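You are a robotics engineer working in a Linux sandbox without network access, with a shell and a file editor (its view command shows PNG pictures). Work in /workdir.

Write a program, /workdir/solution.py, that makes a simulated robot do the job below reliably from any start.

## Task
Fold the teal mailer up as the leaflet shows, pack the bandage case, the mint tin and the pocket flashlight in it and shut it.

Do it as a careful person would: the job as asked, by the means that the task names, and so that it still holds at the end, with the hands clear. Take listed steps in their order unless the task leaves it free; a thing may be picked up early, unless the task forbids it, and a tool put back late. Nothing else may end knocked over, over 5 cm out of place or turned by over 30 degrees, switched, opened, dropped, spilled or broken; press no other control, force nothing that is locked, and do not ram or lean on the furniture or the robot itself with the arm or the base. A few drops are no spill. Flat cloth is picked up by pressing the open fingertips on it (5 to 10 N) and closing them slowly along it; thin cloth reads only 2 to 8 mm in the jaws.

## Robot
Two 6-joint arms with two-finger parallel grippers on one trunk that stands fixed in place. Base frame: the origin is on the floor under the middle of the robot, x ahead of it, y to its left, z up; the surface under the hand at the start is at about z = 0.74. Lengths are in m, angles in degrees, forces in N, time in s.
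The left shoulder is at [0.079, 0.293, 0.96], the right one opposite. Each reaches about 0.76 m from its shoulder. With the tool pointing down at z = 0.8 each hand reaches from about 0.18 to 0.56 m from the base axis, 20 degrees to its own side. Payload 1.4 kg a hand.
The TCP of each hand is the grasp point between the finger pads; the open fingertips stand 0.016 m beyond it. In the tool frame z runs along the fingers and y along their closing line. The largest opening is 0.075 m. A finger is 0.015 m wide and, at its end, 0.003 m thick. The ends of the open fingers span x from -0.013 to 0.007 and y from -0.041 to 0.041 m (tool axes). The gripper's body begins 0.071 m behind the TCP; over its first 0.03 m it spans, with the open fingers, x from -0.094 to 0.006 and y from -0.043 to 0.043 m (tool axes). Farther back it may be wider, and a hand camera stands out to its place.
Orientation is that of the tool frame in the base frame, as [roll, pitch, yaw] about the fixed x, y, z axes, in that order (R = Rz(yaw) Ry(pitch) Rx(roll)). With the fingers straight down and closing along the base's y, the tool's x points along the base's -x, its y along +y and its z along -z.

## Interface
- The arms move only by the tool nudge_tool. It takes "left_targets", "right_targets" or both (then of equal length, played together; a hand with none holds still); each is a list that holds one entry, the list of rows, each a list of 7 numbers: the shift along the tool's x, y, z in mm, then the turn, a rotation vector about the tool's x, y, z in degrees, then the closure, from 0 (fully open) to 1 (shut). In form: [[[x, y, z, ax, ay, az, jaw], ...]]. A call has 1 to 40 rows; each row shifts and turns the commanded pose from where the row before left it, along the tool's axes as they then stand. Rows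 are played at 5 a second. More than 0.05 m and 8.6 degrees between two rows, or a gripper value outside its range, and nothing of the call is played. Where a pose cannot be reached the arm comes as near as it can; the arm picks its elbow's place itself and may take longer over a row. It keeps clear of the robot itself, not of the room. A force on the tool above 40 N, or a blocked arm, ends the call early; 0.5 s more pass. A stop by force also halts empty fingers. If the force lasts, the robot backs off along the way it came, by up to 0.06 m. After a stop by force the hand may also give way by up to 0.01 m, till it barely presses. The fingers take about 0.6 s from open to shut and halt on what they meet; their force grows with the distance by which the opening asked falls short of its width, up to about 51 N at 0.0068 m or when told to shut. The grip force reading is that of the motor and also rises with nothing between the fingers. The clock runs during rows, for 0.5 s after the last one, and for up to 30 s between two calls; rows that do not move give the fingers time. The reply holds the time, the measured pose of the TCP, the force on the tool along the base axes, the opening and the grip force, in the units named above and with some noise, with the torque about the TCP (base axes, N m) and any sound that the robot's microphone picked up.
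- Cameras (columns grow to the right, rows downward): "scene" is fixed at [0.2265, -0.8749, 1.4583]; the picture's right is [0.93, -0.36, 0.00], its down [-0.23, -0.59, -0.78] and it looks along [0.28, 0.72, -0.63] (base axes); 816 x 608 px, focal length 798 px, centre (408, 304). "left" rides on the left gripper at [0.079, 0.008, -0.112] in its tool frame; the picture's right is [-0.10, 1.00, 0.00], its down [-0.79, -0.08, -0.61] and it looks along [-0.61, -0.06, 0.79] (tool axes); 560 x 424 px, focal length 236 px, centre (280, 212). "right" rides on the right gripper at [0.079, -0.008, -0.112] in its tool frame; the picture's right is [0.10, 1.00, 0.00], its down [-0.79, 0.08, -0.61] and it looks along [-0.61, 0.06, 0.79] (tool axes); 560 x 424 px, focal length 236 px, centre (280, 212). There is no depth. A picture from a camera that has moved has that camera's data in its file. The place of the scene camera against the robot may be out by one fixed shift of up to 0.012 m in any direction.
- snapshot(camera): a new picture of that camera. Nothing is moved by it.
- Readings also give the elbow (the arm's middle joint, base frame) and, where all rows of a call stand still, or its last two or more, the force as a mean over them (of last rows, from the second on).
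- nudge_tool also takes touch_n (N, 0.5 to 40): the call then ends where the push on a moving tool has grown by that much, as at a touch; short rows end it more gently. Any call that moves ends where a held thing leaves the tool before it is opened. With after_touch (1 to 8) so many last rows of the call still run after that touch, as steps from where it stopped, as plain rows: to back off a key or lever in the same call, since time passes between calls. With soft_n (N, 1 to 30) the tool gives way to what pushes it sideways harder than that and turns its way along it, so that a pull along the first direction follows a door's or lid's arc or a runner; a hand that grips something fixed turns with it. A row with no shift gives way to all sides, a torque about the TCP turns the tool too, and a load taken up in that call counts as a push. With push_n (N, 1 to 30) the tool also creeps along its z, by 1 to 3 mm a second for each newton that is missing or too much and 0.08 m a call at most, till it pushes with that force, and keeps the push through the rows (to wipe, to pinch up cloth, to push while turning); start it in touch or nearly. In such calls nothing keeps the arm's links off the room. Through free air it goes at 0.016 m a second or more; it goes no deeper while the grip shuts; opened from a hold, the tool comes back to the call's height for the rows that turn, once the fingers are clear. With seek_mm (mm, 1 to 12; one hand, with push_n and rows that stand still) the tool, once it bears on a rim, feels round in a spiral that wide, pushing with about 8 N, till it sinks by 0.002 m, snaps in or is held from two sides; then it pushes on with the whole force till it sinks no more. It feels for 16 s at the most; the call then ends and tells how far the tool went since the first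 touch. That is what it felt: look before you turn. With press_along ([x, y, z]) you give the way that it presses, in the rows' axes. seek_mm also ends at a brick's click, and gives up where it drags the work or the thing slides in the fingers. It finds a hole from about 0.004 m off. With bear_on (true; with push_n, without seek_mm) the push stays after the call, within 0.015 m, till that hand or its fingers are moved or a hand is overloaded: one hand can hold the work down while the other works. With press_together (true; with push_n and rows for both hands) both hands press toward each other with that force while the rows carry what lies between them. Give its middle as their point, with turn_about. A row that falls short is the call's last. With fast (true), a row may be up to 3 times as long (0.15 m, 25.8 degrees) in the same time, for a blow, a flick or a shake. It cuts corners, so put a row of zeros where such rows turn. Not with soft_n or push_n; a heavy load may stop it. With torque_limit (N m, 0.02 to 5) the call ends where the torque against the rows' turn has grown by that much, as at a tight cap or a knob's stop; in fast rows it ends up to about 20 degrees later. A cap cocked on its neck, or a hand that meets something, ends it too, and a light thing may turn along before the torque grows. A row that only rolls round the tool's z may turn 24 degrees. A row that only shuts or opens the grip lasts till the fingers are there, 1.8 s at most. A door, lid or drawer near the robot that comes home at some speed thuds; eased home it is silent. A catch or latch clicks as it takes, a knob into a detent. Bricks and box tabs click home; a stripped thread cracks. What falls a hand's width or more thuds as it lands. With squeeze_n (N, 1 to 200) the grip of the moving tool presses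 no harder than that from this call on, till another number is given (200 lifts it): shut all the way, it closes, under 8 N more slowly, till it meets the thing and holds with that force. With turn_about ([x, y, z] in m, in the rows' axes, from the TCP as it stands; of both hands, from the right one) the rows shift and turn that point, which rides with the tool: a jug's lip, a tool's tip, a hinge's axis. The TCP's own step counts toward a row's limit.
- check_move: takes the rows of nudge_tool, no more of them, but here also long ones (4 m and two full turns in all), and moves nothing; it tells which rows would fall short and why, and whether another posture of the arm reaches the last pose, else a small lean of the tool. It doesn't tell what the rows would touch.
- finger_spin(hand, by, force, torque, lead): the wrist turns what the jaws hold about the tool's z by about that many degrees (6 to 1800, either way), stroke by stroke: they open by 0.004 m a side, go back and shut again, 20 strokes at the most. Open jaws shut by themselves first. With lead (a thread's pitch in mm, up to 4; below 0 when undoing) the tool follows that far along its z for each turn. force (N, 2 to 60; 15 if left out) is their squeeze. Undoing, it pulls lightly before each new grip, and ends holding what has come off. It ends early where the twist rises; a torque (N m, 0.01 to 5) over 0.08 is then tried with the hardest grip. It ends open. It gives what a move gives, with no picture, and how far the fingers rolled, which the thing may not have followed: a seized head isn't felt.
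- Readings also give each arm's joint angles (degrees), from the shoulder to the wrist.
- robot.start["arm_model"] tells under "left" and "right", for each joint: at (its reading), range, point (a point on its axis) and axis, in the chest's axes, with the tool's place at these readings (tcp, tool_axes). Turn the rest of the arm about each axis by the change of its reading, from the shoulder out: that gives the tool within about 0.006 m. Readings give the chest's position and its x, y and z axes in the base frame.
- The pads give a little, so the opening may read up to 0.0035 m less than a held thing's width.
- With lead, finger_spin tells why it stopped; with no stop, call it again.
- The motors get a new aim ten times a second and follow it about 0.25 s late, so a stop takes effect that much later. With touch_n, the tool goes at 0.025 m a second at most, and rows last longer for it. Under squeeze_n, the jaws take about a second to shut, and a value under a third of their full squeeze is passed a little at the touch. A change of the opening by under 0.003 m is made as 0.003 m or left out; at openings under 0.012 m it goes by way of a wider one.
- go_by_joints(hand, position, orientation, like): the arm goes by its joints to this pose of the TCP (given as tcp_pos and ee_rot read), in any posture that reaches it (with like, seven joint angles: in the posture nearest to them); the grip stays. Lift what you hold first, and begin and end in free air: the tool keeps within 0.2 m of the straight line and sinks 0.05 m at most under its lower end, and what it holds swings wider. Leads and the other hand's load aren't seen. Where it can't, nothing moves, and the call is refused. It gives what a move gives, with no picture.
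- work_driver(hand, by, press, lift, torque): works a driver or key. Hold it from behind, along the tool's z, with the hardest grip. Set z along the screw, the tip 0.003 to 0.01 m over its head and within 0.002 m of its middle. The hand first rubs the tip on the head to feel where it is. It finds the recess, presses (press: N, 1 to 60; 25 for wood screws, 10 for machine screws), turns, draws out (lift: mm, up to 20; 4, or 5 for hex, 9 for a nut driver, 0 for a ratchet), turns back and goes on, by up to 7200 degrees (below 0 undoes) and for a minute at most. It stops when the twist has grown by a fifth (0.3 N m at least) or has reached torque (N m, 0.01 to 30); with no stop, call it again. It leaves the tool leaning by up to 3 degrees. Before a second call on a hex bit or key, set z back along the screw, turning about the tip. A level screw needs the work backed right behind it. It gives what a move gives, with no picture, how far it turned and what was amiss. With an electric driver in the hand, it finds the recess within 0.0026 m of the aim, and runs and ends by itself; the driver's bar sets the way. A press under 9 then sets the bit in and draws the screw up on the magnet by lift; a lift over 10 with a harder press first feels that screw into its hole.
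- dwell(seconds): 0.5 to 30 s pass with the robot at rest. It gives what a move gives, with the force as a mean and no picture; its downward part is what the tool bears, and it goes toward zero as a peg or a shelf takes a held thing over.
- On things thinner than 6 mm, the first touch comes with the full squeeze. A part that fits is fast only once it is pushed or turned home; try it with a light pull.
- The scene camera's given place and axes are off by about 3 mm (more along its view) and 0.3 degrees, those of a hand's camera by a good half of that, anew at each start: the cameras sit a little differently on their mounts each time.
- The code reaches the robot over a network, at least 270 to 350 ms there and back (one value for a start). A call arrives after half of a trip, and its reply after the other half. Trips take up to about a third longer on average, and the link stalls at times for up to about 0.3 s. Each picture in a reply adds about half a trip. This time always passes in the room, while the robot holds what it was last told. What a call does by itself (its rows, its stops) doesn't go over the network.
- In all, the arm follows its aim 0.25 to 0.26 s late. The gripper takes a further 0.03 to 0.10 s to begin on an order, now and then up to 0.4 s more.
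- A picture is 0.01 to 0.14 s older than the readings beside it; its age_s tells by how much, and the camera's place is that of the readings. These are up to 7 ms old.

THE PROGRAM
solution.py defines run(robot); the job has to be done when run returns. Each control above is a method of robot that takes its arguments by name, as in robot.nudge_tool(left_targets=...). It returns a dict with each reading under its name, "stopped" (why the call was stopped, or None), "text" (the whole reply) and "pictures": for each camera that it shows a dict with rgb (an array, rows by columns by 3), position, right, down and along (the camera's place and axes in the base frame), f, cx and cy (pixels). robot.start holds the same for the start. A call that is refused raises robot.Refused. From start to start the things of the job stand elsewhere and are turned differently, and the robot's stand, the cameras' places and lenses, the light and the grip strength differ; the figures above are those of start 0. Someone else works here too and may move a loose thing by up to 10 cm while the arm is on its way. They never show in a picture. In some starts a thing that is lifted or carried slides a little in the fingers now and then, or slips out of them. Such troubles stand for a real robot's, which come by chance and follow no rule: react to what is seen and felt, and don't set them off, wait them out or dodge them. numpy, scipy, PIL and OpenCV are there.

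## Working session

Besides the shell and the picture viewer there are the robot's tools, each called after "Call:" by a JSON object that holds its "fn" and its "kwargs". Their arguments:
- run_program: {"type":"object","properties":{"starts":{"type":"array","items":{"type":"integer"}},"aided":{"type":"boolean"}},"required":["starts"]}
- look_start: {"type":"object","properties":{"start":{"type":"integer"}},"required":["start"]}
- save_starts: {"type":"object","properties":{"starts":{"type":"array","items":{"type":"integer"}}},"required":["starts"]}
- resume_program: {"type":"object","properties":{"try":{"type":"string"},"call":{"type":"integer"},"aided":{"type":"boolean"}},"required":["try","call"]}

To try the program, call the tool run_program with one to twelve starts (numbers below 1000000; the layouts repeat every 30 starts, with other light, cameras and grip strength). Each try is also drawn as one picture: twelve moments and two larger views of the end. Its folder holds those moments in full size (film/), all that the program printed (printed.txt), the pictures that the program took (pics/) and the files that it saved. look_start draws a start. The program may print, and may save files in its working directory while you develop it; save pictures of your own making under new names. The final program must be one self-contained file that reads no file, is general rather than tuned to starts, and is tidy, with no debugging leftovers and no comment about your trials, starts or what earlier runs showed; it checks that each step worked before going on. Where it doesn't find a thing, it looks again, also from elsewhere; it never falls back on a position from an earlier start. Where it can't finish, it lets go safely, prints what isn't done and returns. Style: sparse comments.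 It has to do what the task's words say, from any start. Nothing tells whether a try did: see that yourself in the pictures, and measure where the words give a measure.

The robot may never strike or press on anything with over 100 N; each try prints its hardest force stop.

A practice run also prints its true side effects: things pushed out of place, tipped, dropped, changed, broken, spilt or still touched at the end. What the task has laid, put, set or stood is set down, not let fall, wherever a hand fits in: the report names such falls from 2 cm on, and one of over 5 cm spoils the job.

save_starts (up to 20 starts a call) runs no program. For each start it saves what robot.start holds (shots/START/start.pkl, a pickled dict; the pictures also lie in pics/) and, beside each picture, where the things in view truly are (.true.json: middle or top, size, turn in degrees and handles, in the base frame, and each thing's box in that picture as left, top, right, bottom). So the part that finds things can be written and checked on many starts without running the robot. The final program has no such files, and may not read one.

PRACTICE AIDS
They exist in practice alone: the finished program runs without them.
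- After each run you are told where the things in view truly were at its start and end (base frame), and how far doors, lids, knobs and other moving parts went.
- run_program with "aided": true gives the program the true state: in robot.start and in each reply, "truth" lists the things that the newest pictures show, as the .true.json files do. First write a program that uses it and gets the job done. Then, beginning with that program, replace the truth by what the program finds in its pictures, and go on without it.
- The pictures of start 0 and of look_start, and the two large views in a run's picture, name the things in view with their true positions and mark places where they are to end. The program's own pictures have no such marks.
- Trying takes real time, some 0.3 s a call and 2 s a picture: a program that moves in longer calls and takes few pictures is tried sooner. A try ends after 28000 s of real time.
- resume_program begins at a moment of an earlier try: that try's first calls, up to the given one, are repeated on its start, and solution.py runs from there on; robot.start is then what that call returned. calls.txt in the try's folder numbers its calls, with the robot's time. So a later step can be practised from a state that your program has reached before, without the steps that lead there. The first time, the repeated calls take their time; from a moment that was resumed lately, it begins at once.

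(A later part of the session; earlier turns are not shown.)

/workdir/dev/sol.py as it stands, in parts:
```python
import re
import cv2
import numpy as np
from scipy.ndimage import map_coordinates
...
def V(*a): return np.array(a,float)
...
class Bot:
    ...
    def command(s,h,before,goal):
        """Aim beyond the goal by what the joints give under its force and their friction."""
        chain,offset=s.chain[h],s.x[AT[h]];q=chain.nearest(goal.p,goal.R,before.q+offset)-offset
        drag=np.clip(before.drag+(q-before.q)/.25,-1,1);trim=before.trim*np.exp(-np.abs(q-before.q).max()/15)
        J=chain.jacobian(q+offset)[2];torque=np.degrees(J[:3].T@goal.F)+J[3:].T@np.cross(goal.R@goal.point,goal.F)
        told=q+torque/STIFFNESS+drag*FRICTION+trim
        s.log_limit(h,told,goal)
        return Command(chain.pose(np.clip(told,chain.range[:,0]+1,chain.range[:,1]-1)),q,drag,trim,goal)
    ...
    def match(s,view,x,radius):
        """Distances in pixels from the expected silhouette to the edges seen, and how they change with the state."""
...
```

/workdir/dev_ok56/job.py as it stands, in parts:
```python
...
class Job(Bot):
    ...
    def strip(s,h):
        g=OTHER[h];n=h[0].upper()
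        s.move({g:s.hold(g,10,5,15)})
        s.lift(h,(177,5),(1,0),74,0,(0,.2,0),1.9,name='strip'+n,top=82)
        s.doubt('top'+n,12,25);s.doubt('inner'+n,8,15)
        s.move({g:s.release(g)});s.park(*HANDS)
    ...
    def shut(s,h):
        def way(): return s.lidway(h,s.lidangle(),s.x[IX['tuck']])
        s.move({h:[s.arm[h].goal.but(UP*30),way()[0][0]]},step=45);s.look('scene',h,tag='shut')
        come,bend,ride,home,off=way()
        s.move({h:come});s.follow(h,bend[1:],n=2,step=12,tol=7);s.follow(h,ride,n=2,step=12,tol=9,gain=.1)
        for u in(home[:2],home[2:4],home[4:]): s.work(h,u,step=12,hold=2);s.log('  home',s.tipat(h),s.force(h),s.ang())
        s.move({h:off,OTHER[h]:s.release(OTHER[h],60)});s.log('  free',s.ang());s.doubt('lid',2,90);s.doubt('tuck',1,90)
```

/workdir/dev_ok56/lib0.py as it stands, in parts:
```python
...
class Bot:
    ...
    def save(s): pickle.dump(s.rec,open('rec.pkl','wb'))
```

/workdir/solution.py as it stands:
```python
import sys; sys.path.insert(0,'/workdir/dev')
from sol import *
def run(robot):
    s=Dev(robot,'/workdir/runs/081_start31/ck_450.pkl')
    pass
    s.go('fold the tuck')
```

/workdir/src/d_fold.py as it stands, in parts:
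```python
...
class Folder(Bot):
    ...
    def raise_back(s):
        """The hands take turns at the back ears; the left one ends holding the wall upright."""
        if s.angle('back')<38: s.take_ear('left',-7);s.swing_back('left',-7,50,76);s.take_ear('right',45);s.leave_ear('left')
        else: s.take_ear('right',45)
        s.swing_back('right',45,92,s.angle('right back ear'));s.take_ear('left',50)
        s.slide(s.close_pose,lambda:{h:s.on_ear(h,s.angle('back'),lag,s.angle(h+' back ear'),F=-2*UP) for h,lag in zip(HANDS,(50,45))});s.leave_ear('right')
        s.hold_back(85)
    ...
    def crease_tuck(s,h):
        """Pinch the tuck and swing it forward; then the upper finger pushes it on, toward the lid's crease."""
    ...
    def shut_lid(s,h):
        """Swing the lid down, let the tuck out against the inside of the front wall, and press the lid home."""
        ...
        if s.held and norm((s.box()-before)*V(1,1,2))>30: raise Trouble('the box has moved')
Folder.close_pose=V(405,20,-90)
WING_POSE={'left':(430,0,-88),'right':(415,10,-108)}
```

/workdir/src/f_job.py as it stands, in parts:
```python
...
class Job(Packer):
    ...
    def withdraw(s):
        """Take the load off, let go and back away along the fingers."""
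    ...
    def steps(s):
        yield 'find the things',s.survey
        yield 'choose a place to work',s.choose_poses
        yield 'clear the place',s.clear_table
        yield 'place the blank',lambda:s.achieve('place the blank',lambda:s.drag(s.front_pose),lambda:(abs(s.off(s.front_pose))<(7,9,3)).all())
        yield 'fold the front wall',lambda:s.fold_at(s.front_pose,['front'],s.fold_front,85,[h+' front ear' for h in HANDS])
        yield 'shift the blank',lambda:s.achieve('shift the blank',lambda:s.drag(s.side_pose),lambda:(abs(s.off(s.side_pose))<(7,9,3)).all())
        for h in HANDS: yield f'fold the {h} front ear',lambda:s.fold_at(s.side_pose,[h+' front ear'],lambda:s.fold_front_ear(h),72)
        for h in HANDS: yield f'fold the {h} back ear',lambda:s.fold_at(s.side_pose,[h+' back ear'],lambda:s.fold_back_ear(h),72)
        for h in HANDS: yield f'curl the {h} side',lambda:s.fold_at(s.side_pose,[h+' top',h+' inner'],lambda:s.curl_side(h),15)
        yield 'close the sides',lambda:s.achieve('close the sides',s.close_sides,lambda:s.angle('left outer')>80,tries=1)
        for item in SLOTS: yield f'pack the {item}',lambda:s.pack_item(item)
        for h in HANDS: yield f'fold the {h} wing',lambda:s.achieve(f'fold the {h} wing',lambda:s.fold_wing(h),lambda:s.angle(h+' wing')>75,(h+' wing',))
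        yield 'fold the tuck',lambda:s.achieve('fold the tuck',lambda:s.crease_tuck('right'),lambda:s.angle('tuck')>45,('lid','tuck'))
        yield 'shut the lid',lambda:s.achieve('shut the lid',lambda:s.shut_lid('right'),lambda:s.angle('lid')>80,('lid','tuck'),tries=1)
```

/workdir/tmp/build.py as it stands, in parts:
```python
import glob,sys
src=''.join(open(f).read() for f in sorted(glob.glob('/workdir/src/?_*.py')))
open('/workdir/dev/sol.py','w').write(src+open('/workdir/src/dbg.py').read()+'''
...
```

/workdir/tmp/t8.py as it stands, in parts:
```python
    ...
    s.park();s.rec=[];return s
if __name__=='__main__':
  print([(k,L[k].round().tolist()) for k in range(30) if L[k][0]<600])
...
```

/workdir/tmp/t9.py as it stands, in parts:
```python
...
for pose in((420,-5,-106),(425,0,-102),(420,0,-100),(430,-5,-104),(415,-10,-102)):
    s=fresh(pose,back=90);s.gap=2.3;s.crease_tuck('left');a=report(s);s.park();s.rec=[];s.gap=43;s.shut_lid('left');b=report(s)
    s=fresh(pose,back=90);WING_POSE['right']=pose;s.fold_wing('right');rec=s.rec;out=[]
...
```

```bash
cd /workdir && python3 - <<'E'
p='/workdir/src/d_fold.py';t=open(p).read()
t=t.replace("Folder.close_pose=V(405,20,-90)\n","").replace("s.close_pose","CLOSING_POSE")
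import re
t=re.sub(r"WING_POSE=\{.*\n?","",t)
t="CLOSING_POSE=V(405,20,-90);WING_POSE={'left':V(422,10,-86),'right':V(418,0,-102)}\n"+t
open(p,'w').write(t)
p='/workdir/src/f_job.py';t=open(p).read()
t=t.replace("s.crease_tuck('right')","s.crease_tuck('left')").replace("s.shut_lid('right')","s.shut_lid('left')")
t=t.rstrip('\n')+'''
def run(robot):
    job=Job(robot);steps=job.steps()
    for name,step in steps:
        try: step()
        except Trouble as trouble:
            job.withdraw();print(f'Stopped: {trouble}. Not done:',', '.join([name]+[later for later,_ in steps]));return
    print('The mailer is folded, packed and shut.')
'''
open(p,'w').write(t)
E
cat > tmp/final.py <<'E'
"""src/?_*.py -> one tidy file"""
import ast,glob,io,sys,tokenize,re
W=120
HEAD='''"""Fold the teal mailer, pack three things in it and shut it.

Lengths are in mm, angles in degrees, forces in N. In the box's frame X points right, Y toward the lid and Z up.
"""
'''
class Strip(ast.NodeTransformer):
    def visit_Expr(s,n):
        f=getattr(n.value,'func',None)
        if isinstance(f,ast.Attribute) and isinstance(f.value,ast.Name) and f.value.id=='s' and f.attr in('log','check','show','log_limit'): return None
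        return s.generic_visit(n)
    def visit_Name(s,n):
        if n.id=='s': n.id='self'
        return n
    def visit_arg(s,n):
        if n.arg=='s': n.arg='self'
        return n
    def visit_If(s,n):
        s.generic_visit(n);return n if n.body else None
    def visit_ExceptHandler(s,n):
        s.generic_visit(n)
        if n.name and not any(isinstance(x,ast.Name) and x.id==n.name for x in ast.walk(n)): n.name=None
        return n
def toks(text):
    out=[];depth=0;fs=0
    try:
        for t in tokenize.generate_tokens(io.StringIO('('+text+')').readline):
            if t.type==tokenize.FSTRING_START: fs+=1
            if t.type==tokenize.FSTRING_END: fs-=1;continue
            if fs or not t.string: continue
            if t.type==tokenize.OP and t.string in ')]}': depth-=1
            out.append((t.string,t.start[1]-1,depth-1,t.type))
            if t.type==tokenize.OP and t.string in '([{': depth+=1
    except (tokenize.TokenError,SyntaxError): pass
    return [t for t in out if 0<=t[1]<len(text)]
def cuts(text):
    T=[t for t in toks(text) if t[2]==0];words=[t[0] for t in T]
    if 'for' in words:
        i=words.index('for');return [t[1] for t in T[i:] if t[0] in('for','if')]
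    lam=False;c=[]
    for t in T:
        if t[0]=='lambda': lam=True
        if t[0]==':': lam=False
        if t[0]==',' and not lam and t[1]+2<len(text): c.append(t[1]+2)
    if c: return c
    for group in(('if','else'),('or',),('and',),('<','>','<=','>=','!=','=='),('&','|'),('+','-')):
        c=[t[1] for t in T if t[0] in group and t[1]>0 and text[t[1]-1]==' ' and text[t[1]+len(t[0])]==' ']
        if c: return c
    return []
def pairs(text):
    T=toks(text);st=[];out=[]
    for w,i,d,k in T:
        if k==tokenize.OP and d==0 and w in'([{': st.append(i)
        if k==tokenize.OP and d==0 and w in')]}' and st: out.append((st.pop(),i))
    return out
def fill(text,ind):
    if len(text)+ind<=W: return [' '*ind+text]
    c=cuts(text)
    if not c: return split(text,ind)
    parts=[text[a:b].strip() for a,b in zip([0]+c,c+[len(text)])];lines=[];cur=''
    for p in parts:
        if cur and ind+len(cur)+1+len(p)>W: lines.append(cur);cur=p
        else: cur=(cur+' '+p).strip()
    lines.append(cur)
    return [x for l in lines for x in(fill(l,ind) if l.count(' for ')==0 and not l.endswith(',') and l!=text else split(l,ind))]
def split(text,ind):
    if len(text)+ind<=W: return [' '*ind+text]
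    P=[(a,b) for a,b in pairs(text) if b-a>1 and a+ind<W and len(text)-b+ind<=W]
    if not P: return [' '*ind+text]
    a,b=max(P,key=lambda p:p[1]-p[0]);inner=text[a+1:b]
    while inner[0] in'([{' and pairs(inner)==[(0,len(inner)-1)] and len(inner)+ind+4>W: a+=1;b-=1;inner=text[a+1:b]
    return [' '*ind+text[:a+1]]+fill(inner,ind+4)+[' '*ind+text[b:]]
def statement(line):
    text=line.strip();ind=len(line)-len(line.lstrip())
    if len(line)<=W or text.startswith('"""'): return [line]
    m=re.match(r'(return |yield |if |elif |[\w\.\[\]\', ]+ [-+*&]?= )(.*?)(:?)$',text)
    if m and cuts(m[2]) and not text.startswith(('def ','for ')): return [' '*ind+m[1]+'(']+fill(m[2],ind+4)+[' '*ind+')'+m[3]]
    return split(text,ind)
def bare(line):
    m=re.match(r'(\s*(?:return |yield |[\w\.\[\]\', ]+ = ))(\(.*\))$',line)
    if m and pairs(m[2])==[(0,len(m[2])-1)] and len(line)-2<=W and not any(t[0]=='for' and t[2]==0 for t in toks(m[2][1:-1])) and m[2][-2] not in',(' and not m[1].strip(' =').isupper(): return m[1]+m[2][1:-1]
    return line
def build():
    tree=Strip().visit(ast.parse(''.join(open(f).read().rstrip('\n')+'\n' for f in sorted(glob.glob('/workdir/src/?_*.py')))))
    out=HEAD;prev='import'
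    for node in tree.body:
        kind='def' if isinstance(node,(ast.FunctionDef,ast.ClassDef)) else 'import' if isinstance(node,(ast.Import,ast.ImportFrom)) else 'const'
        gap='\n\n' if 'def' in(kind,prev) else '\n' if kind!=prev else ''
        lines=[x for l in ast.unparse(node).split('\n') for x in statement(bare(l))]
        out+=gap+'\n'.join(lines)+'\n';prev=kind
    out=re.sub(r'(def [^\n]*:\n)\n( +def )',r'\1\2',out).replace('import re\n','import re\n\n')
    out=re.sub(r'(?<=\d)e-0(\d)',r'e-\1',out)
    same=ast.dump(ast.Module(ast.parse(out).body[1:],[]))==ast.dump(ast.parse(ast.unparse(tree)))
    assert same,'formatting changed the code'
    return out
if __name__=='__main__':
    out=build();open(sys.argv[1] if len(sys.argv)>1 else '/workdir/solution.py','w').write(out)
    print(out.count('\n'),'lines;',sum(len(l)>W for l in out.split('\n')),'too long')
E
python3 tmp/final.py tmp/final_out.py && sed -n '640,720p' tmp/final_out.py; awk 'length>120' tmp/final_out.py | cut -c1-170
```

```text
1979 lines; 3 too long

        def row(a, b):
            (p0, R0), (p1, R1) = (a.pose, b.pose)
            return np.r_[R0.T @ (p1 - p0), logR(R0.T @ R1), np.clip(b.goal.jaw, 0, 1)].round(5).tolist()
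        for first in range(0, max(map(len, plans.values())) - 1, 40):
            parts = {h: plan[first:first + 41] for h, plan in plans.items()}
            reply = self.call(
                'nudge_tool', **{h + '_targets': [list(map(row, part, part[1:]))] for h, part in parts.items()},
                **options
            )
            short = {
                h: int(re.search('row (\\d+)', str(v)).group(1)) for h in ways for k, v in reply.items()
                if k.startswith(h + ' hand out of reach')
            }
            stop = re.search('row (\\d+)', str(reply['stopped']))
            last = min([*short.values(), int(stop.group(1)) if stop else 40])
            for h, part in parts.items():
                self.cmd[h] = part[min(last, len(part) - 1)]
                if reply['stopped'] or h in short:
                    self.resync(h, self.goal(h).jaw)
                self.doubt(h, 0.05 + 0.25 * np.minimum(np.abs(self.cmd[h].q - part[0].q) / 10, 1))
            if 'held thing left' in str(reply['stopped']) and (not carrying):
                return self.move(
                    {h: [c.goal for c in plan[min(first + last, len(plan) - 1):]] for h, plan in plans.items()}, step,
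                    turn, **options
                )
            if reply['stopped'] or short:
                raise Trouble(reply['stopped'] or 'a pose is out of reach')

    def settle(self, h, tolerance=1.0, tries=2):
        for _ in range(tries):
            if norm(self.lag(h)) <= tolerance:
                return
            c = self.cmd[h]
            error = c.q - self.joints(h)
            c.trim = c.trim + np.clip(error, -1, 1) * 0.7
            c.drag = np.clip(c.drag + error / 1.2, -1, 1)
            self.move({h: [c.goal]})

    def view(self, name):
        view = View(name, self.call('snapshot', camera=name)['pictures'][name], self.white[name])
        if name in HANDS:
            view.q = self.joints(name)
            p, R = self.chain[name].pose(view.q)
            view.p0 = R.T @ (view.p0 - p)
            view.R0 = R.T @ view.R0
        view.R, view.p = self.camera(view, self.x)
        return view

    def camera(self, view, x):
        error = x[AT[view.name]]
        if view.name == 'scene':
            return rv(error[3:]) @ view.R0, view.p0 + error[:3]
        p, R = self.chain[view.name].pose(view.q + error)
        return R @ view.R0, p + R @ (view.p0 + x[AT[view.name + ' mount']])

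    def from_box(self, view, x):
        R, p = self.camera(view, x)
        B = Rz(x[AT['box']][2])
        return B.T @ R, B.T @ (p - posed((0, 0, 0), x[AT['box']]))

    def match(self, view, x, radius):
        """Distances in pixels from the expected silhouette to the edges seen, and how they change with the state."""

        def angles(x):
            return dict(zip(CREASES, x[-len(CREASES):]))
        names, flat, pixels, normals = outline(view, self.from_box(view, x), angles(x))
        offsets, found = find_edges(view, pixels, normals, radius)
        names, flat, normals, pixels = (
            names[found], flat[found], normals[found], (pixels + offsets[:, None] * normals)[found]
        )
        X = fold(names, flat, angles(x))

        def errors(y, X):
            return ((view.project(X, self.from_box(view, y))[0] - pixels) * normals).sum(1)
        error = errors(x, X)
        J = np.zeros((len(error), len(x)))
        for name in ('box', view.name, view.name + ' mount', *CREASES):
            for i in AT.get(name, ()):
                y = x.copy()
                y[i] += 0.02
        """One fingertip holds the base down; the other, in the notch, squeezes the front wall's edge and turns it up."""
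        """One finger raises the side strip and leads its end over the ears and down inside; the other backs the wall."""
        """The least of a goal's margins: to the joints' limits, the robot, the table, the leaflet, the box and the items."""
```

```bash
cd /workdir; cat > tmp/sum <<'E'
#!/bin/bash
for d in $(ls -d /workdir/runs/*|tail -${1:-1}); do echo "#### $(basename $d)"; awk '/^==/{st=$0; sub(/ cpu.*/,"",st); pr=0} /^CK/{ if($0 !~ /END|GAVE/){k=$3" "$4" "$5" "$6" "$7; sub(/ [0-9]+s.*/,"",k); if(k==last && k !~ /move the/) print "  again: "$0; last=k} } /TROUBLE|^STOP|GAVE UP|END|Error|Traceback|^could|^cannot|short|out of reach/{ if(!pr){print st; pr=1}; print "  " substr($0,1,150)}' $d/log.txt; done
E
chmod +x tmp/sum; tmp/rs
```

```text
(no output)
```

Call:
{"fn": "run_program", "kwargs": {"starts": [32,33,34,35,46,49], "aided": true}}

```text
start 32: the program ran to its end; ended at 724 s after 421 calls; force stops 1, the hardest at 44 N; side effects: none; picture: runs/087_start32/film.png
truly, at the start (base frame, m): teal mailer middle [0.509, 0.031, 0.741], turned 46.0 degrees; bandage case middle [0.391, 0.438, 0.748], turned 139.0 degrees; mint tin middle [0.57, 0.286, 0.748], turned -32.0 degrees; pocket flashlight middle [0.401, -0.323, 0.748], turned -91.0 degrees; teal mailer left inner wall middle [0.36, -0.125, 0.741], turned to 0.0 degrees (shut 90.0, open 0.0); teal mailer lid middle [0.37, 0.164, 0.741], turned to -0.0 degrees (shut 90.0, open 0.0); teal mailer tuck flap middle [0.304, 0.227, 0.741], turned to -0.0 degrees (shut 90.0, open 0.0); teal mailer left wall top middle [0.386, -0.098, 0.741], turned to 0.0 degrees (shut 90.0, open 0.0); teal mailer left outer wall middle [0.413, -0.07, 0.741], turned to 0.0 degrees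 (shut 90.0, open 0.0); teal mailer left back ear middle [0.352, 0.005, 0.741], turned to 0.0 degrees (shut 90.0, open 0.0); teal mailer right lid wing middle [0.452, 0.25, 0.741], turned to 0.0 degrees (shut 90.0, open 0.0); teal mailer left lid wing middle [0.288, 0.078, 0.741], turned to 0.0 degrees (shut 90.0, open 0.0); teal mailer back wall middle [0.439, 0.098, 0.741], turned to -0.0 degrees (shut 90.0, open 0.0); teal mailer left front ear middle [0.49, -0.127, 0.741], turned to -0.0 degrees (shut 90.0, open 0.0); teal mailer right back ear middle [0.528, 0.189, 0.741], turned to 0.0 degrees (shut 90.0, open 0.0); teal mailer right outer wall middle [0.605, 0.131, 0.741], turned to 0.0 degrees (shut 90.0, open 0.0)
truly, at the end (base frame, m): teal mailer middle [0.407, -0.01, 0.784], turned -94.0 degrees; bandage case middle [0.391, 0.438, 0.748], turned 139.0 degrees; mint tin middle [0.533, 0.395, 0.748], turned 12.0 degrees; pocket flashlight middle [0.461, -0.357, 0.748], turned 171.0 degrees; teal mailer right wall top middle [0.435, -0.163, 0.825], turned to 32.5 degrees (shut 90.0, open 0.0); teal mailer right front ear middle [0.398, -0.109, 0.837], turned to 89.5 degrees (shut 90.0, open 0.0); teal mailer left inner wall middle [0.442, 0.195, 0.807], turned to 36.4 degrees (shut 90.0, open 0.0); teal mailer right outer wall middle [0.417, -0.137, 0.803], turned to 48.5 degrees (shut 90.0, open 0.0); teal mailer right inner wall middle [0.453, -0.135, 0.841], turned to 65.8 degrees (shut 90.0, open 0.0); teal mailer left wall top middle [0.424, 0.167, 0.789], turned to 0.8 degrees (shut 90.0, open 0.0); teal mailer left front ear middle [0.411, 0.1, 0.838], turned to 70.6 degrees (shut 90.0, open 0.0); teal mailer left outer wall middle [0.419, 0.129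, 0.786], turned to 5.5 degrees (shut 90.0, open 0.0); teal mailer front wall middle [0.383, -0.008, 0.854], turned to 82.4 degrees (shut 90.0, open 0.0); teal mailer right back ear middle [0.479, -0.116, 0.769], turned to 86.6 degrees (shut 90.0, open 0.0); teal mailer left back ear middle [0.493, 0.092, 0.768], turned to 75.1 degrees (shut 90.0, open 0.0); teal mailer right lid wing middle [0.574, -0.14, 0.742], turned to 0.2 degrees (shut 90.0, open 0.0)
truly, parts that move: teal mailer left inner wall turns from 90 (shut) to 0 (open) degrees: 0 at the start, 0 to 76.4 on the way, 36.4 at the end; teal mailer lid turns from 90 (shut) to 0 (open) degrees: -0 at the start, -2.3 to 0.2 on the way, -2.3 at the end; teal mailer tuck flap turns from 90 (shut) to 0 (open) degrees: -0 at the start, -0 to -0 on the way, 0 at the end; teal mailer left wall top turns from 90 (shut) to 0 (open) degrees: 0 at the start, 0 to 13.2 on the way, 0.8 at the end; teal mailer left outer wall turns from 90 (shut) to 0 (open) degrees: 0 at the start, 0 to 20.8 on the way, 5.5 at the end; teal mailer left back ear turns from 90 (shut) to 0 (open) degrees: 0 at the start, 0 to 172 on the way, 75.1 at the end; teal mailer right lid wing turns from 90 (shut) to 0 (open) degrees: 0 at the start, 0 to 0.3 on the way, 0.2 at the end; teal mailer left lid wing turns from 90 (shut) to 0 (open) degrees: 0 at the start, -5.6 to 0.2 on the way, -1.3 at the end

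start 33: the program ran to its end; ended at 222 s after 121 calls; force stops 1, the hardest at 43 N; side effects: none; picture: runs/087_start33/film.png
truly, at the start (base frame, m): teal mailer middle [0.431, -0.043, 0.741], turned -103.0 degrees; bandage case middle [0.736, 0.201, 0.748], turned 137.0 degrees; teal mailer inside top [0.435, -0.043, 0.743], turned -103.0 degrees; mint tin middle [0.416, 0.267, 0.748], turned 153.0 degrees; pocket flashlight middle [0.615, -0.283, 0.748], turned -153.0 degrees; teal mailer left front ear middle [0.367, 0.104, 0.741], turned to -0.0 degrees (shut 90.0, open 0.0); teal mailer left inner wall middle [0.481, 0.168, 0.741], turned to 0.0 degrees (shut 90.0, open 0.0); teal mailer left wall top middle [0.472, 0.131, 0.741], turned to 0.0 degrees (shut 90.0, open 0.0); teal mailer right front ear middle [0.309, -0.145, 0.741], turned to -0.0 degrees (shut 90.0, open 0.0); teal mailer left outer wall middle [0.463, 0.093, 0.741], turned to 0.0 degrees (shut 90.0, open 0.0); teal mailer right outer wall middle [0.4, -0.178, 0.741], turned to 0.0 degrees (shut 90.0, open 0.0); teal mailer right wall top middle [0.391, -0.216, 0.741], turned to 0.0 degrees (shut 90.0, open 0.0); teal mailer right inner wall middle [0.382, -0.253, 0.741], turned to 0.0 degrees (shut 90.0, open 0.0); teal mailer front wall middle [0.337, -0.02, 0.741], turned to 0.0 degrees (shut 90.0, open 0.0); teal mailer left back ear middle [0.554, 0.06, 0.741], turned to 0.0 degrees (shut 90.0, open 0.0); teal mailer right back ear middle [0.495, -0.189, 0.741], turned to 0.0 degrees (shut 90.0, open 0.0)
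truly, at the end (base frame, m): teal mailer middle [0.441, 0.001, 0.742], turned -90.0 degrees; bandage case middle [0.579, 0.232, 0.748], turned 137.0 degrees; teal mailer inside top [0.445, 0.001, 0.743], turned -90.0 degrees; mint tin middle [0.466, 0.328, 0.748], turned -175.0 degrees; pocket flashlight middle [0.615, -0.283, 0.748], turned -153.0 degrees; teal mailer right front ear middle [0.346, -0.127, 0.742], turned to 0.1 degrees (shut 90.0, open 0.0); teal mailer right inner wall middle [0.442, -0.215, 0.742], turned to -0.0 degrees (shut 90.0, open 0.0); teal mailer right wall top middle [0.441, -0.177, 0.742], turned to 0.1 degrees (shut 90.0, open 0.0); teal mailer left inner wall middle [0.44, 0.217, 0.742], turned to -0.0 degrees (shut 90.0, open 0.0); teal mailer left front ear middle [0.344, 0.128, 0.742], turned to 0.1 degrees (shut 90.0, open 0.0); teal mailer right outer wall middle [0.441, -0.138, 0.742], turned to 0.0 degrees (shut 90.0, open 0.0); teal mailer left wall top middle [0.44, 0.179, 0.742], turned to 0.1 degrees (shut 90.0, open 0.0); teal mailer left outer wall middle [0.44, 0.14, 0.742], turned to 0.0 degrees (shut 90.0, open 0.0); teal mailer right back ear middle [0.537, -0.126, 0.742], turned to 0.0 degrees (shut 90.0, open 0.0); teal mailer front wall middle [0.344, 0.0, 0.742], turned to 0.0 degrees (shut 90.0, open 0.0); teal mailer left back ear middle [0.536, 0.129, 0.742], turned to 0.0 degrees (shut 90.0, open 0.0)
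truly, parts that move: teal mailer left front ear turns from 90 (shut) to 0 (open) degrees: -0 at the start, -0 to 0.1 on the way, 0.1 at the end; teal mailer left inner wall turns from 90 (shut) to 0 (open) degrees: 0 at the start, 0 to 0 on the way, -0 at the end; teal mailer left wall top turns from 90 (shut) to 0 (open) degrees: 0 at the start, 0 to 0.1 on the way, 0.1 at the end; teal mailer right front ear turns from 90 (shut) to 0 (open) degrees: -0 at the start, -0 to 0.1 on the way, 0.1 at the end; teal mailer left outer wall turns from 90 (shut) to 0 (open) degrees: 0 at the start, 0 to 0 on the way, 0 at the end; teal mailer right outer wall turns from 90 (shut) to 0 (open) degrees: 0 at the start, 0 to 0 on the way, 0 at the end; teal mailer right wall top turns from 90 (shut) to 0 (open) degrees: 0 at the start, 0 to 0.1 on the way, 0.1 at the end; teal mailer right inner wall turns from 90 (shut) to 0 (open) degrees: 0 at the start, 0 to 0 on the way, -0 at the end

start 34: the program ran to its end; ended at 503 s after 275 calls; force stops 0; side effects: welcome box front is still touched; picture: runs/087_start34/film.png
truly, at the start (base frame, m): teal mailer middle [0.481, 0.141, 0.741], turned -36.0 degrees; bandage case middle [0.294, 0.435, 0.748], turned 87.0 degrees; teal mailer inside top [0.484, 0.145, 0.743], turned -36.0 degrees; mint tin middle [0.379, 0.452, 0.748], turned 98.0 degrees; pocket flashlight middle [0.297, -0.439, 0.748], turned 20.0 degrees; teal mailer left front ear middle [0.322, 0.139, 0.741], turned to -0.0 degrees (shut 90.0, open 0.0); teal mailer front wall middle [0.425, 0.063, 0.741], turned to 0.0 degrees (shut 90.0, open 0.0); teal mailer right front ear middle [0.528, -0.011, 0.741], turned to -0.0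 degrees (shut 90.0, open 0.0); teal mailer left outer wall middle [0.369, 0.223, 0.741], turned to 0.0 degrees (shut 90.0, open 0.0); teal mailer left wall top middle [0.338, 0.246, 0.741], turned to 0.0 degrees (shut 90.0, open 0.0); mail time stamp middle [0.35, 0.94, 0.83], turned 180.0 degrees; teal mailer left inner wall middle [0.307, 0.268, 0.741], turned to 0.0 degrees (shut 90.0, open 0.0); teal mailer right outer wall middle [0.594, 0.06, 0.741], turned to 0.0 degrees (shut 90.0, open 0.0); teal mailer left back ear middle [0.434, 0.294, 0.741], turned to 0.0 degrees (shut 90.0, open 0.0); teal mailer right wall top middle [0.625, 0.037, 0.741], turned to 0.0 degrees (shut 90.0, open 0.0); teal mailer back wall middle [0.539, 0.22, 0.741], turned to -0.0 degrees (shut 90.0, open 0.0)
truly, at the end (base frame, m): teal mailer middle [0.293, -0.12, 0.792], turned -86.0 degrees; bandage case middle [0.294, 0.435, 0.748], turned 87.0 degrees; mint tin middle [0.379, 0.452, 0.748], turned 98.0 degrees; pocket flashlight middle [0.354, -0.443, 0.748], turned -28.0 degrees; teal mailer right front ear middle [0.308, -0.22, 0.84], turned to 89.5 degrees (shut 90.0, open 0.0); teal mailer right wall top middle [0.358, -0.217, 0.832], turned to 87.1 degrees (shut 90.0, open 0.0); teal mailer right outer wall middle [0.329, -0.222, 0.812], turned to 89.6 degrees (shut 90.0, open 0.0); teal mailer front wall middle [0.286, -0.121, 0.863], turned to 88.2 degrees (shut 90.0, open 0.0); teal mailer right lid wing middle [0.449, -0.229, 0.807], turned to -1.3 degrees (shut 90.0, open 0.0); teal mailer back wall middle [0.359, -0.116, 0.76], turned to 86.4 degrees (shut 90.0, open 0.0); teal mailer lid middle [0.441, -0.111, 0.808], turned to -1.9 degrees (shut 90.0, open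 0.0); teal mailer left inner wall middle [0.299, 0.086, 0.807], turned to 50.7 degrees (shut 90.0, open 0.0); teal mailer left front ear middle [0.289, -0.001, 0.848], turned to 44.8 degrees (shut 90.0, open 0.0); teal mailer tuck flap middle [0.521, -0.106, 0.853], turned to -0.0 degrees (shut 90.0, open 0.0); teal mailer left back ear middle [0.337, -0.017, 0.784], turned to 88.9 degrees (shut 90.0, open 0.0); teal mailer left wall top middle [0.28, 0.057, 0.792], turned to -3.4 degrees (shut 90.0, open 0.0)
truly, parts that move: teal mailer left front ear turns from 90 (shut) to 0 (open) degrees: -0 at the start, -76 to 163.5 on the way, 44.8 at the end; teal mailer front wall turns from 90 (shut) to 0 (open) degrees: 0 at the start, 0 to 161 on the way, 88.2 at the end; teal mailer right front ear turns from 90 (shut) to 0 (open) degrees: -0 at the start, -76 to 167.3 on the way, 89.5 at the end; teal mailer left outer wall turns from 90 (shut) to 0 (open) degrees: 0 at the start, -1 to 3.9 on the way, -1 at the end; teal mailer left wall top turns from 90 (shut) to 0 (open) degrees: 0 at the start, -3.4 to 8.8 on the way, -3.4 at the end; teal mailer left inner wall turns from 90 (shut) to 0 (open) degrees: 0 at the start, 0 to 84.3 on the way, 50.7 at the end; teal mailer right outer wall turns from 90 (shut) to 0 (open) degrees: 0 at the start, 0 to 90.4 on the way, 89.6 at the end; teal mailer left back ear turns from 90 (shut) to 0 (open) degrees: 0 at the start, 0 to 172 on the way, 88.9 at the end

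start 35: the program ran to its end; ended at 410 s after 270 calls; force stops 0; side effects: none; picture: runs/087_start35/film.png
truly, at the start (base frame, m): teal mailer middle [0.352, 0.007, 0.741], turned -99.0 degrees; bandage case middle [0.259, 0.272, 0.748], turned 116.0 degrees; teal mailer inside top [0.356, 0.006, 0.743], turned -99.0 degrees; mint tin middle [0.608, 0.246, 0.748], turned -155.0 degrees; pocket flashlight middle [0.355, -0.313, 0.748], turned 157.0 degrees; teal mailer right outer wall middle [0.33, -0.13, 0.741], turned to 0.0 degrees (shut 90.0, open 0.0); teal mailer left inner wall middle [0.387, 0.22, 0.741], turned to 0.0 degrees (shut 90.0, open 0.0); teal mailer right wall top middle [0.324, -0.169, 0.741], turned to 0.0 degrees (shut 90.0, open 0.0); teal mailer left wall top middle [0.381, 0.182, 0.741], turned to 0.0 degrees (shut 90.0, open 0.0); teal mailer right front ear middle [0.237, -0.104, 0.741], turned to -0.0 degrees (shut 90.0, open 0.0); teal mailer right inner wall middle [0.317, -0.206, 0.741], turned to 0.0 degrees (shut 90.0, open 0.0); teal mailer left outer wall middle [0.374, 0.144, 0.741], turned to 0.0 degrees (shut 90.0, open 0.0); teal mailer right back ear middle [0.426, -0.134, 0.741], turned to 0.0 degrees (shut 90.0, open 0.0); teal mailer left front ear middle [0.278, 0.148, 0.741], turned to -0.0 degrees (shut 90.0, open 0.0); teal mailer front wall middle [0.257, 0.022, 0.741], turned to 0.0 degrees (shut 90.0, open 0.0); teal mailer left back ear middle [0.467, 0.117, 0.741], turned to 0.0 degrees (shut 90.0, open 0.0)
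truly, at the end (base frame, m): teal mailer middle [0.352, 0.007, 0.741], turned -99.0 degrees; bandage case middle [0.326, 0.429, 0.748], turned -153.0 degrees; teal mailer inside top [0.356, 0.006, 0.743], turned -99.0 degrees; mint tin middle [0.608, 0.246, 0.748], turned -156.0 degrees; pocket flashlight middle [0.397, -0.369, 0.748], turned 168.0 degrees; teal mailer left front ear middle [0.278, 0.148, 0.741], turned to -0.0 degrees (shut 90.0, open 0.0); teal mailer left outer wall middle [0.374, 0.144, 0.741], turned to 0.0 degrees (shut 90.0, open 0.0); teal mailer left wall top middle [0.381, 0.182, 0.741], turned to 0.0 degrees (shut 90.0, open 0.0); teal mailer left inner wall middle [0.387, 0.22, 0.741], turned to 0.0 degrees (shut 90.0, open 0.0); teal mailer right inner wall middle [0.317, -0.206, 0.741], turned to 0.0 degrees (shut 90.0, open 0.0); teal mailer front wall middle [0.257, 0.022, 0.741], turned to 0.0 degrees (shut 90.0, open 0.0); teal mailer left back ear middle [0.467, 0.117, 0.741], turned to 0.0 degrees (shut 90.0, open 0.0); teal mailer right wall top middle [0.324, -0.169, 0.741], turned to 0.0 degrees (shut 90.0, open 0.0); teal mailer right outer wall middle [0.33, -0.13, 0.741], turned to 0.0 degrees (shut 90.0, open 0.0); teal mailer back wall middle [0.448, -0.009, 0.741], turned to -0.0 degrees (shut 90.0, open 0.0); teal mailer right back ear middle [0.426, -0.134, 0.741], turned to 0.0 degrees (shut 90.0, open 0.0)
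truly, parts that move: teal mailer right outer wall turns from 90 (shut) to 0 (open) degrees: 0 at the start, 0 to 0 on the way, 0 at the end; teal mailer left inner wall turns from 90 (shut) to 0 (open) degrees: 0 at the start, 0 to 0 on the way, 0 at the end; teal mailer right wall top turns from 90 (shut) to 0 (open) degrees: 0 at the start, 0 to 0 on the way, 0 at the end; teal mailer left wall top turns from 90 (shut) to 0 (open) degrees: 0 at the start, 0 to 0 on the way, 0 at the end; teal mailer right front ear turns from 90 (shut) to 0 (open) degrees: -0 at the start, -0 to -0 on the way, -0 at the end; teal mailer right inner wall turns from 90 (shut) to 0 (open) degrees: 0 at the start, 0 to 0 on the way, 0 at the end; teal mailer left outer wall turns from 90 (shut) to 0 (open) degrees: 0 at the start, 0 to 0 on the way, 0 at the end; teal mailer right back ear turns from 90 (shut) to 0 (open) degrees: 0 at the start, 0 to 0 on the way, 0 at the end

start 46: the program ran to its end; ended at 235 s after 149 calls; force stops 0; side effects: none; picture: runs/087_start46/film.png
truly, at the start (base frame, m): teal mailer middle [0.285, 0.002, 0.741], turned -113.0 degrees; bandage case middle [0.529, 0.183, 0.748], turned -178.0 degrees; teal mailer inside top [0.289, 0.001, 0.743], turned -113.0 degrees; mint tin middle [0.514, 0.372, 0.748], turned 134.0 degrees; pocket flashlight middle [0.351, -0.283, 0.748], turned -65.0 degrees; teal mailer left inner wall middle [0.371, 0.201, 0.741], turned to 0.0 degrees (shut 90.0, open 0.0); teal mailer left wall top middle [0.355, 0.166, 0.741], turned to 0.0 degrees (shut 90.0, open 0.0); teal mailer back wall middle [0.374, -0.036, 0.741], turned to -0.0 degrees (shut 90.0, open 0.0); teal mailer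 right back ear middle [0.323, -0.153, 0.741], turned to 0.0 degrees (shut 90.0, open 0.0); teal mailer left outer wall middle [0.34, 0.13, 0.741], turned to 0.0 degrees (shut 90.0, open 0.0); teal mailer right outer wall middle [0.23, -0.125, 0.741], turned to 0.0 degrees (shut 90.0, open 0.0); teal mailer left front ear middle [0.248, 0.157, 0.741], turned to -0.0 degrees (shut 90.0, open 0.0); teal mailer lid middle [0.462, -0.074, 0.741], turned to -0.0 degrees (shut 90.0, open 0.0); teal mailer right wall top middle [0.215, -0.161, 0.741], turned to 0.0 degrees (shut 90.0, open 0.0); teal mailer right lid wing middle [0.415, -0.183, 0.741], turned to 0.0 degrees (shut 90.0, open 0.0); teal mailer left back ear middle [0.423, 0.082, 0.741], turned to 0.0 degrees (shut 90.0, open 0.0)
truly, at the end (base frame, m): teal mailer middle [0.285, 0.002, 0.741], turned -113.0 degrees; bandage case middle [0.529, 0.183, 0.748], turned -178.0 degrees; teal mailer inside top [0.289, 0.001, 0.743], turned -113.0 degrees; mint tin middle [0.514, 0.372, 0.748], turned 134.0 degrees; pocket flashlight middle [0.345, -0.314, 0.748], turned -9.0 degrees; teal mailer left wall top middle [0.355, 0.166, 0.741], turned to 0.0 degrees (shut 90.0, open 0.0); teal mailer left outer wall middle [0.34, 0.13, 0.741], turned to 0.0 degrees (shut 90.0, open 0.0); teal mailer left inner wall middle [0.371, 0.201, 0.741], turned to 0.0 degrees (shut 90.0, open 0.0); teal mailer left front ear middle [0.248, 0.157, 0.741], turned to -0.0 degrees (shut 90.0, open 0.0); teal mailer left back ear middle [0.423, 0.082, 0.741], turned to 0.0 degrees (shut 90.0, open 0.0); teal mailer right lid wing middle [0.415, -0.183, 0.741], turned to 0.0 degrees (shut 90.0, open 0.0); teal mailer right back ear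 middle [0.323, -0.153, 0.741], turned to 0.0 degrees (shut 90.0, open 0.0); teal mailer right inner wall middle [0.2, -0.196, 0.741], turned to 0.0 degrees (shut 90.0, open 0.0); teal mailer front wall middle [0.196, 0.041, 0.741], turned to 0.0 degrees (shut 90.0, open 0.0); teal mailer right wall top middle [0.215, -0.161, 0.741], turned to 0.0 degrees (shut 90.0, open 0.0); teal mailer back wall middle [0.374, -0.036, 0.741], turned to -0.0 degrees (shut 90.0, open 0.0)
truly, parts that move: teal mailer left inner wall turns from 90 (shut) to 0 (open) degrees: 0 at the start, 0 to 0 on the way, 0 at the end; teal mailer left wall top turns from 90 (shut) to 0 (open) degrees: 0 at the start, 0 to 0 on the way, 0 at the end; teal mailer back wall turns from 90 (shut) to 0 (open) degrees: -0 at the start, -0 to -0 on the way, -0 at the end; teal mailer right back ear turns from 90 (shut) to 0 (open) degrees: 0 at the start, 0 to 0 on the way, 0 at the end; teal mailer left outer wall turns from 90 (shut) to 0 (open) degrees: 0 at the start, 0 to 0 on the way, 0 at the end; teal mailer right outer wall turns from 90 (shut) to 0 (open) degrees: 0 at the start, 0 to 0 on the way, 0 at the end; teal mailer left front ear turns from 90 (shut) to 0 (open) degrees: -0 at the start, -0 to -0 on the way, -0 at the end; teal mailer lid turns from 90 (shut) to 0 (open) degrees: -0 at the start, -0 to -0 on the way, -0 at the end

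start 49: the program ran to its end; ended at 455 s after 263 calls; force stops 0; side effects: none; picture: runs/087_start49/film.png
truly, at the start (base frame, m): teal mailer middle [0.457, -0.034, 0.741], turned 174.0 degrees; bandage case middle [0.385, 0.316, 0.748], turned -177.0 degrees; teal mailer inside top [0.456, -0.038, 0.743], turned 174.0 degrees; mint tin middle [0.431, 0.176, 0.748], turned -14.0 degrees; pocket flashlight middle [0.385, -0.413, 0.748], turned 63.0 degrees; teal mailer right back ear middle [0.319, -0.115, 0.741], turned to 0.0 degrees (shut 90.0, open 0.0); teal mailer right lid wing middle [0.317, -0.213, 0.741], turned to 0.0 degrees (shut 90.0, open 0.0); teal mailer right outer wall middle [0.319, -0.019, 0.741], turned to -0.0 degrees (shut 90.0, open 0.0); teal mailer right wall top middle [0.28, -0.014, 0.741], turned to -0.0 degrees (shut 90.0, open 0.0); teal mailer right front ear middle [0.341, 0.075, 0.741], turned to -0.0 degrees (shut 90.0, open 0.0); teal mailer right inner wall middle [0.242, -0.01, 0.741], turned to -0.0 degrees (shut 90.0, open 0.0); teal mailer back wall middle [0.446, -0.131, 0.741], turned to -0.0 degrees (shut 90.0, open 0.0); teal mailer lid middle [0.435, -0.225, 0.741], turned to -0.0 degrees (shut 90.0, open 0.0); teal mailer front wall middle [0.467, 0.062, 0.741], turned to 0.0 degrees (shut 90.0, open 0.0); teal mailer tuck flap middle [0.425, -0.317, 0.741], turned to -0.0 degrees (shut 90.0, open 0.0); teal mailer left back ear middle [0.573, -0.144, 0.741], turned to 0.0 degrees (shut 90.0, open 0.0)
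truly, at the end (base frame, m): teal mailer middle [0.389, 0.049, 0.742], turned -163.0 degrees; bandage case middle [0.464, 0.353, 0.748], turned -175.0 degrees; teal mailer inside top [0.39, 0.045, 0.743], turned -163.0 degrees; mint tin middle [0.325, 0.389, 0.748], turned 18.0 degrees; pocket flashlight middle [0.385, -0.413, 0.748], turned 63.0 degrees; teal mailer right lid wing middle [0.32, -0.134, 0.833], turned to 0.2 degrees (shut 90.0, open 0.0); teal mailer tuck flap middle [0.453, -0.164, 0.896], turned to 0.0 degrees (shut 90.0, open 0.0); teal mailer lid middle [0.434, -0.1, 0.832], turned to -0.7 degrees (shut 90.0, open 0.0); teal mailer front wall middle [0.371, 0.11, 0.777], turned to 87.4 degrees (shut 90.0, open 0.0); teal mailer right back ear middle [0.313, -0.043, 0.785], turned to 90.5 degrees (shut 90.0, open 0.0); teal mailer right front ear middle [0.281, 0.054, 0.777], turned to 84.5 degrees (shut 90.0, open 0.0); teal mailer left front ear middle [0.476, 0.112, 0.777], turned to 86.3 degrees (shut 90.0, open 0.0); teal mailer back wall middle [0.414, -0.034, 0.766], turned to 44.3 degrees (shut 90.0, open 0.0); teal mailer right outer wall middle [0.256, 0.009, 0.742], turned to 0.0 degrees (shut 90.0, open 0.0); teal mailer right inner wall middle [0.189, -0.011, 0.762], turned to 36.7 degrees (shut 90.0, open 0.0); teal mailer left lid wing middle [0.548, -0.067, 0.832], turned to -1.3 degrees (shut 90.0, open 0.0)
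truly, parts that move: teal mailer right back ear turns from 90 (shut) to 0 (open) degrees: 0 at the start, 0 to 172 on the way, 90.5 at the end; teal mailer right lid wing turns from 90 (shut) to 0 (open) degrees: 0 at the start, 0 to 0.2 on the way, 0.2 at the end; teal mailer right outer wall turns from 90 (shut) to 0 (open) degrees: -0 at the start, -0 to 0.3 on the way, 0 at the end; teal mailer right wall top turns from 90 (shut) to 0 (open) degrees: -0 at the start, -0.2 to 9.5 on the way, -0.2 at the end; teal mailer right front ear turns from 90 (shut) to 0 (open) degrees: -0 at the start, -77.5 to 164.1 on the way, 84.5 at the end; teal mailer right inner wall turns from 90 (shut) to 0 (open) degrees: -0 at the start, -0 to 77.2 on the way, 36.7 at the end; teal mailer back wall turns from 90 (shut) to 0 (open) degrees: -0 at the start, -0 to 91.7 on the way, 44.3 at the end; teal mailer lid turns from 90 (shut) to 0 (open) degrees: -0 at the start, -0.7 to -0 on the way, -0.7 at the end
```

```bash
cd /workdir; tmp/sum 6
```

```text
#### 087_start32
== place the blank 43
  TROUBLE cannot slide the blank into place | T+13,-9,-1
  again: CK 132 place the blank 201s
== fold the right front ear 206
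  EXTRA 212 right hand out of reach, approached as far as the arm can row 20 (row 20: the arm would meet the other arm; short by 0.004 m and 6.0 degrees
  TROUBLE a pose is out of reach | T+11,-8,-1 RFE=161
  again: CK 220 fold the right front ear 362s
== fold the left back ear 232
  TROUBLE a panel could not be lifted | T+11,-9,-1 LBE=17
  again: CK 278 fold the left back ear 466s
  STOP 279 row 15 (right hand): the force on the tool passed its limit at 4
  TROUBLE stopped in row 15 (right hand): the force on the t | T+10,-18,-1
  again: CK 287 fold the left back ear 482s
== close the sides 370
  TROUBLE the tabs did not click | T+19,-0,+0
  STOP 414 row 1 (right hand): the held thing left the tool; the commanded 
  CK 421 GAVE UP 723s
  could not close the sides | T+3,-29,-5 t43
#### 087_start33
== fold the front wall 62
  TROUBLE missed the edge of the front wall | T+10,+2,-0
  again: CK 79 fold the front 132s
  TROUBLE missed the edge of the front wall | T+9,+2,-0
  again: CK 96 fold the front 166s
  STOP 97 row 13 (right hand): the force on the tool passed its limit at 4
  TROUBLE stopped in row 13 (right hand): the force on the t | T+8,+2,-0
  again: CK 105 fold the front 187s
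  TROUBLE missed the edge of the front wall | T+9,+2,-0
  CK 121 GAVE UP 220s
  could not fold the front | T+9,+2,-0
#### 087_start34
== close the sides 209
  STOP 241 row 31 (right hand): the held thing left the tool; the commanded
  TROUBLE the tabs did not click | T+3,+9,+1
  CK 275 GAVE UP 501s
  could not close the sides | T-113,-7,+39 t55
#### 087_start35
== clear the place 11
  TROUBLE a finger stands on the mint tin | T-55,+55,-109
  TROUBLE a finger stands on the mint tin | T-57,+55,-109
  TROUBLE a finger stands on the mint tin | T-57,+55,-109
  TROUBLE cannot get a good look at the mint tin | T-113,+77,-129
  TROUBLE cannot get a good look at the mint tin | T-78,+87,-121
  CK 270 GAVE UP 409s
  could not move the mint tin aside | T-78,+87,-121
#### 087_start46
== clear the place 7
  TROUBLE a finger stands on the bandage case | T-72,+87,-130
  TROUBLE a finger stands on the bandage case | T-86,+79,-135
  TROUBLE a finger stands on the bandage case | T-60,+96,-122
  TROUBLE a finger stands on the bandage case | T-62,+80,-129
  TROUBLE a finger stands on the bandage case | T-71,+75,-131
  CK 149 GAVE UP 233s
  could not move the bandage case aside | T-71,+76,-131
#### 087_start49
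== close the sides 232
  EXTRA 255 left hand out of reach, approached as far as the arm can row 26 (row 26: the arm would meet the other arm; short by 0.005 m and 4.0 degrees)
  EXTRA 255 right hand out of reach, approached as far as the arm can row 26 (row 26: the arm would meet the other arm; short by 0.007 m and 3.0 degrees
  TROUBLE a pose is out of reach | T-8,+17,-71 LBE=65 RBE=81
  CK 263 GAVE UP 453s
  could not close the sides | T-16,+29,-73
```

```bash
cd /workdir; head -14 runs/087_start35/log.txt | cut -c1-170; head -10 runs/087_start46/log.txt | cut -c1-170; ls runs/087_start35 runs/087_start46 | grep survey
```

```text
== find the things 0 cpu1
look 4 go 19.4% (416,-45,4)  | T-64,+52,-103
leaflet (515,-208,-81) (83,21,49)
  item bandage case (260,278,-66) 0.908 T-1,-6,+2 z0
  item mint tin (600,212,42) 0.706 T+8,+34,-17 z0
  item pocket flashlight (361,-325,-24) 0.932 T-6,+12,+1 z0
  searched 0.124 0.137 (421,-37,2)
look 7 locate_leaflet 12.4% (417,-43,4)  | T-65,+50,-103
leaflet (512,-196,-81) (94) (513,-215,-79) (77)
  searched 0.0964 0.095 (415,-41,4)
look 11 hunt 9.6% (417,-42,4)  | T-65,+49,-103
  item mint tin (603,219,44) 0.722 T+5,+27,-19 z0
== choose a place to work 11 cpu5
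poses 228.0 (420,10,-90) (355,10,-94)
== find the things 0 cpu1
look 4 go 18.5% (358,-68,9)  | T-73,+70,-122
leaflet (479,-201,-82) (90,-7,53)
  item bandage case (470,199,8) 0.781 T+59,-16,-6 z0
  item mint tin (588,361,-38) 0.812 T-74,+11,-8 z0
  item pocket flashlight (339,-279,-60) 0.922 T+12,-4,-5 z0
  searched 0.0483 0.0324 (359,-86,17)
look 7 locate_leaflet 3.2% (359,-86,17)  | T-74,+88,-130
leaflet (489,-202,-84) (94) (467,-208,-76) (71)
== choose a place to work 7 cpu4
```

```bash
cd /workdir && ls runs/087_start35/*.png | head -4; python3 -c "
from PIL import Image
a=Image.open('runs/087_start35/v004_go.png');b=Image.open('runs/087_start46/v004_go.png')
W=Image.new('RGB',(a.width,a.height*2));W.paste(a,(0,0));W.paste(b,(0,a.height));W.save('tmp/a.png')"
```

```text
runs/087_start35/film.png
runs/087_start35/v004_go.png
runs/087_start35/v007_locate_leaflet.png
runs/087_start35/v011_hunt.png
```

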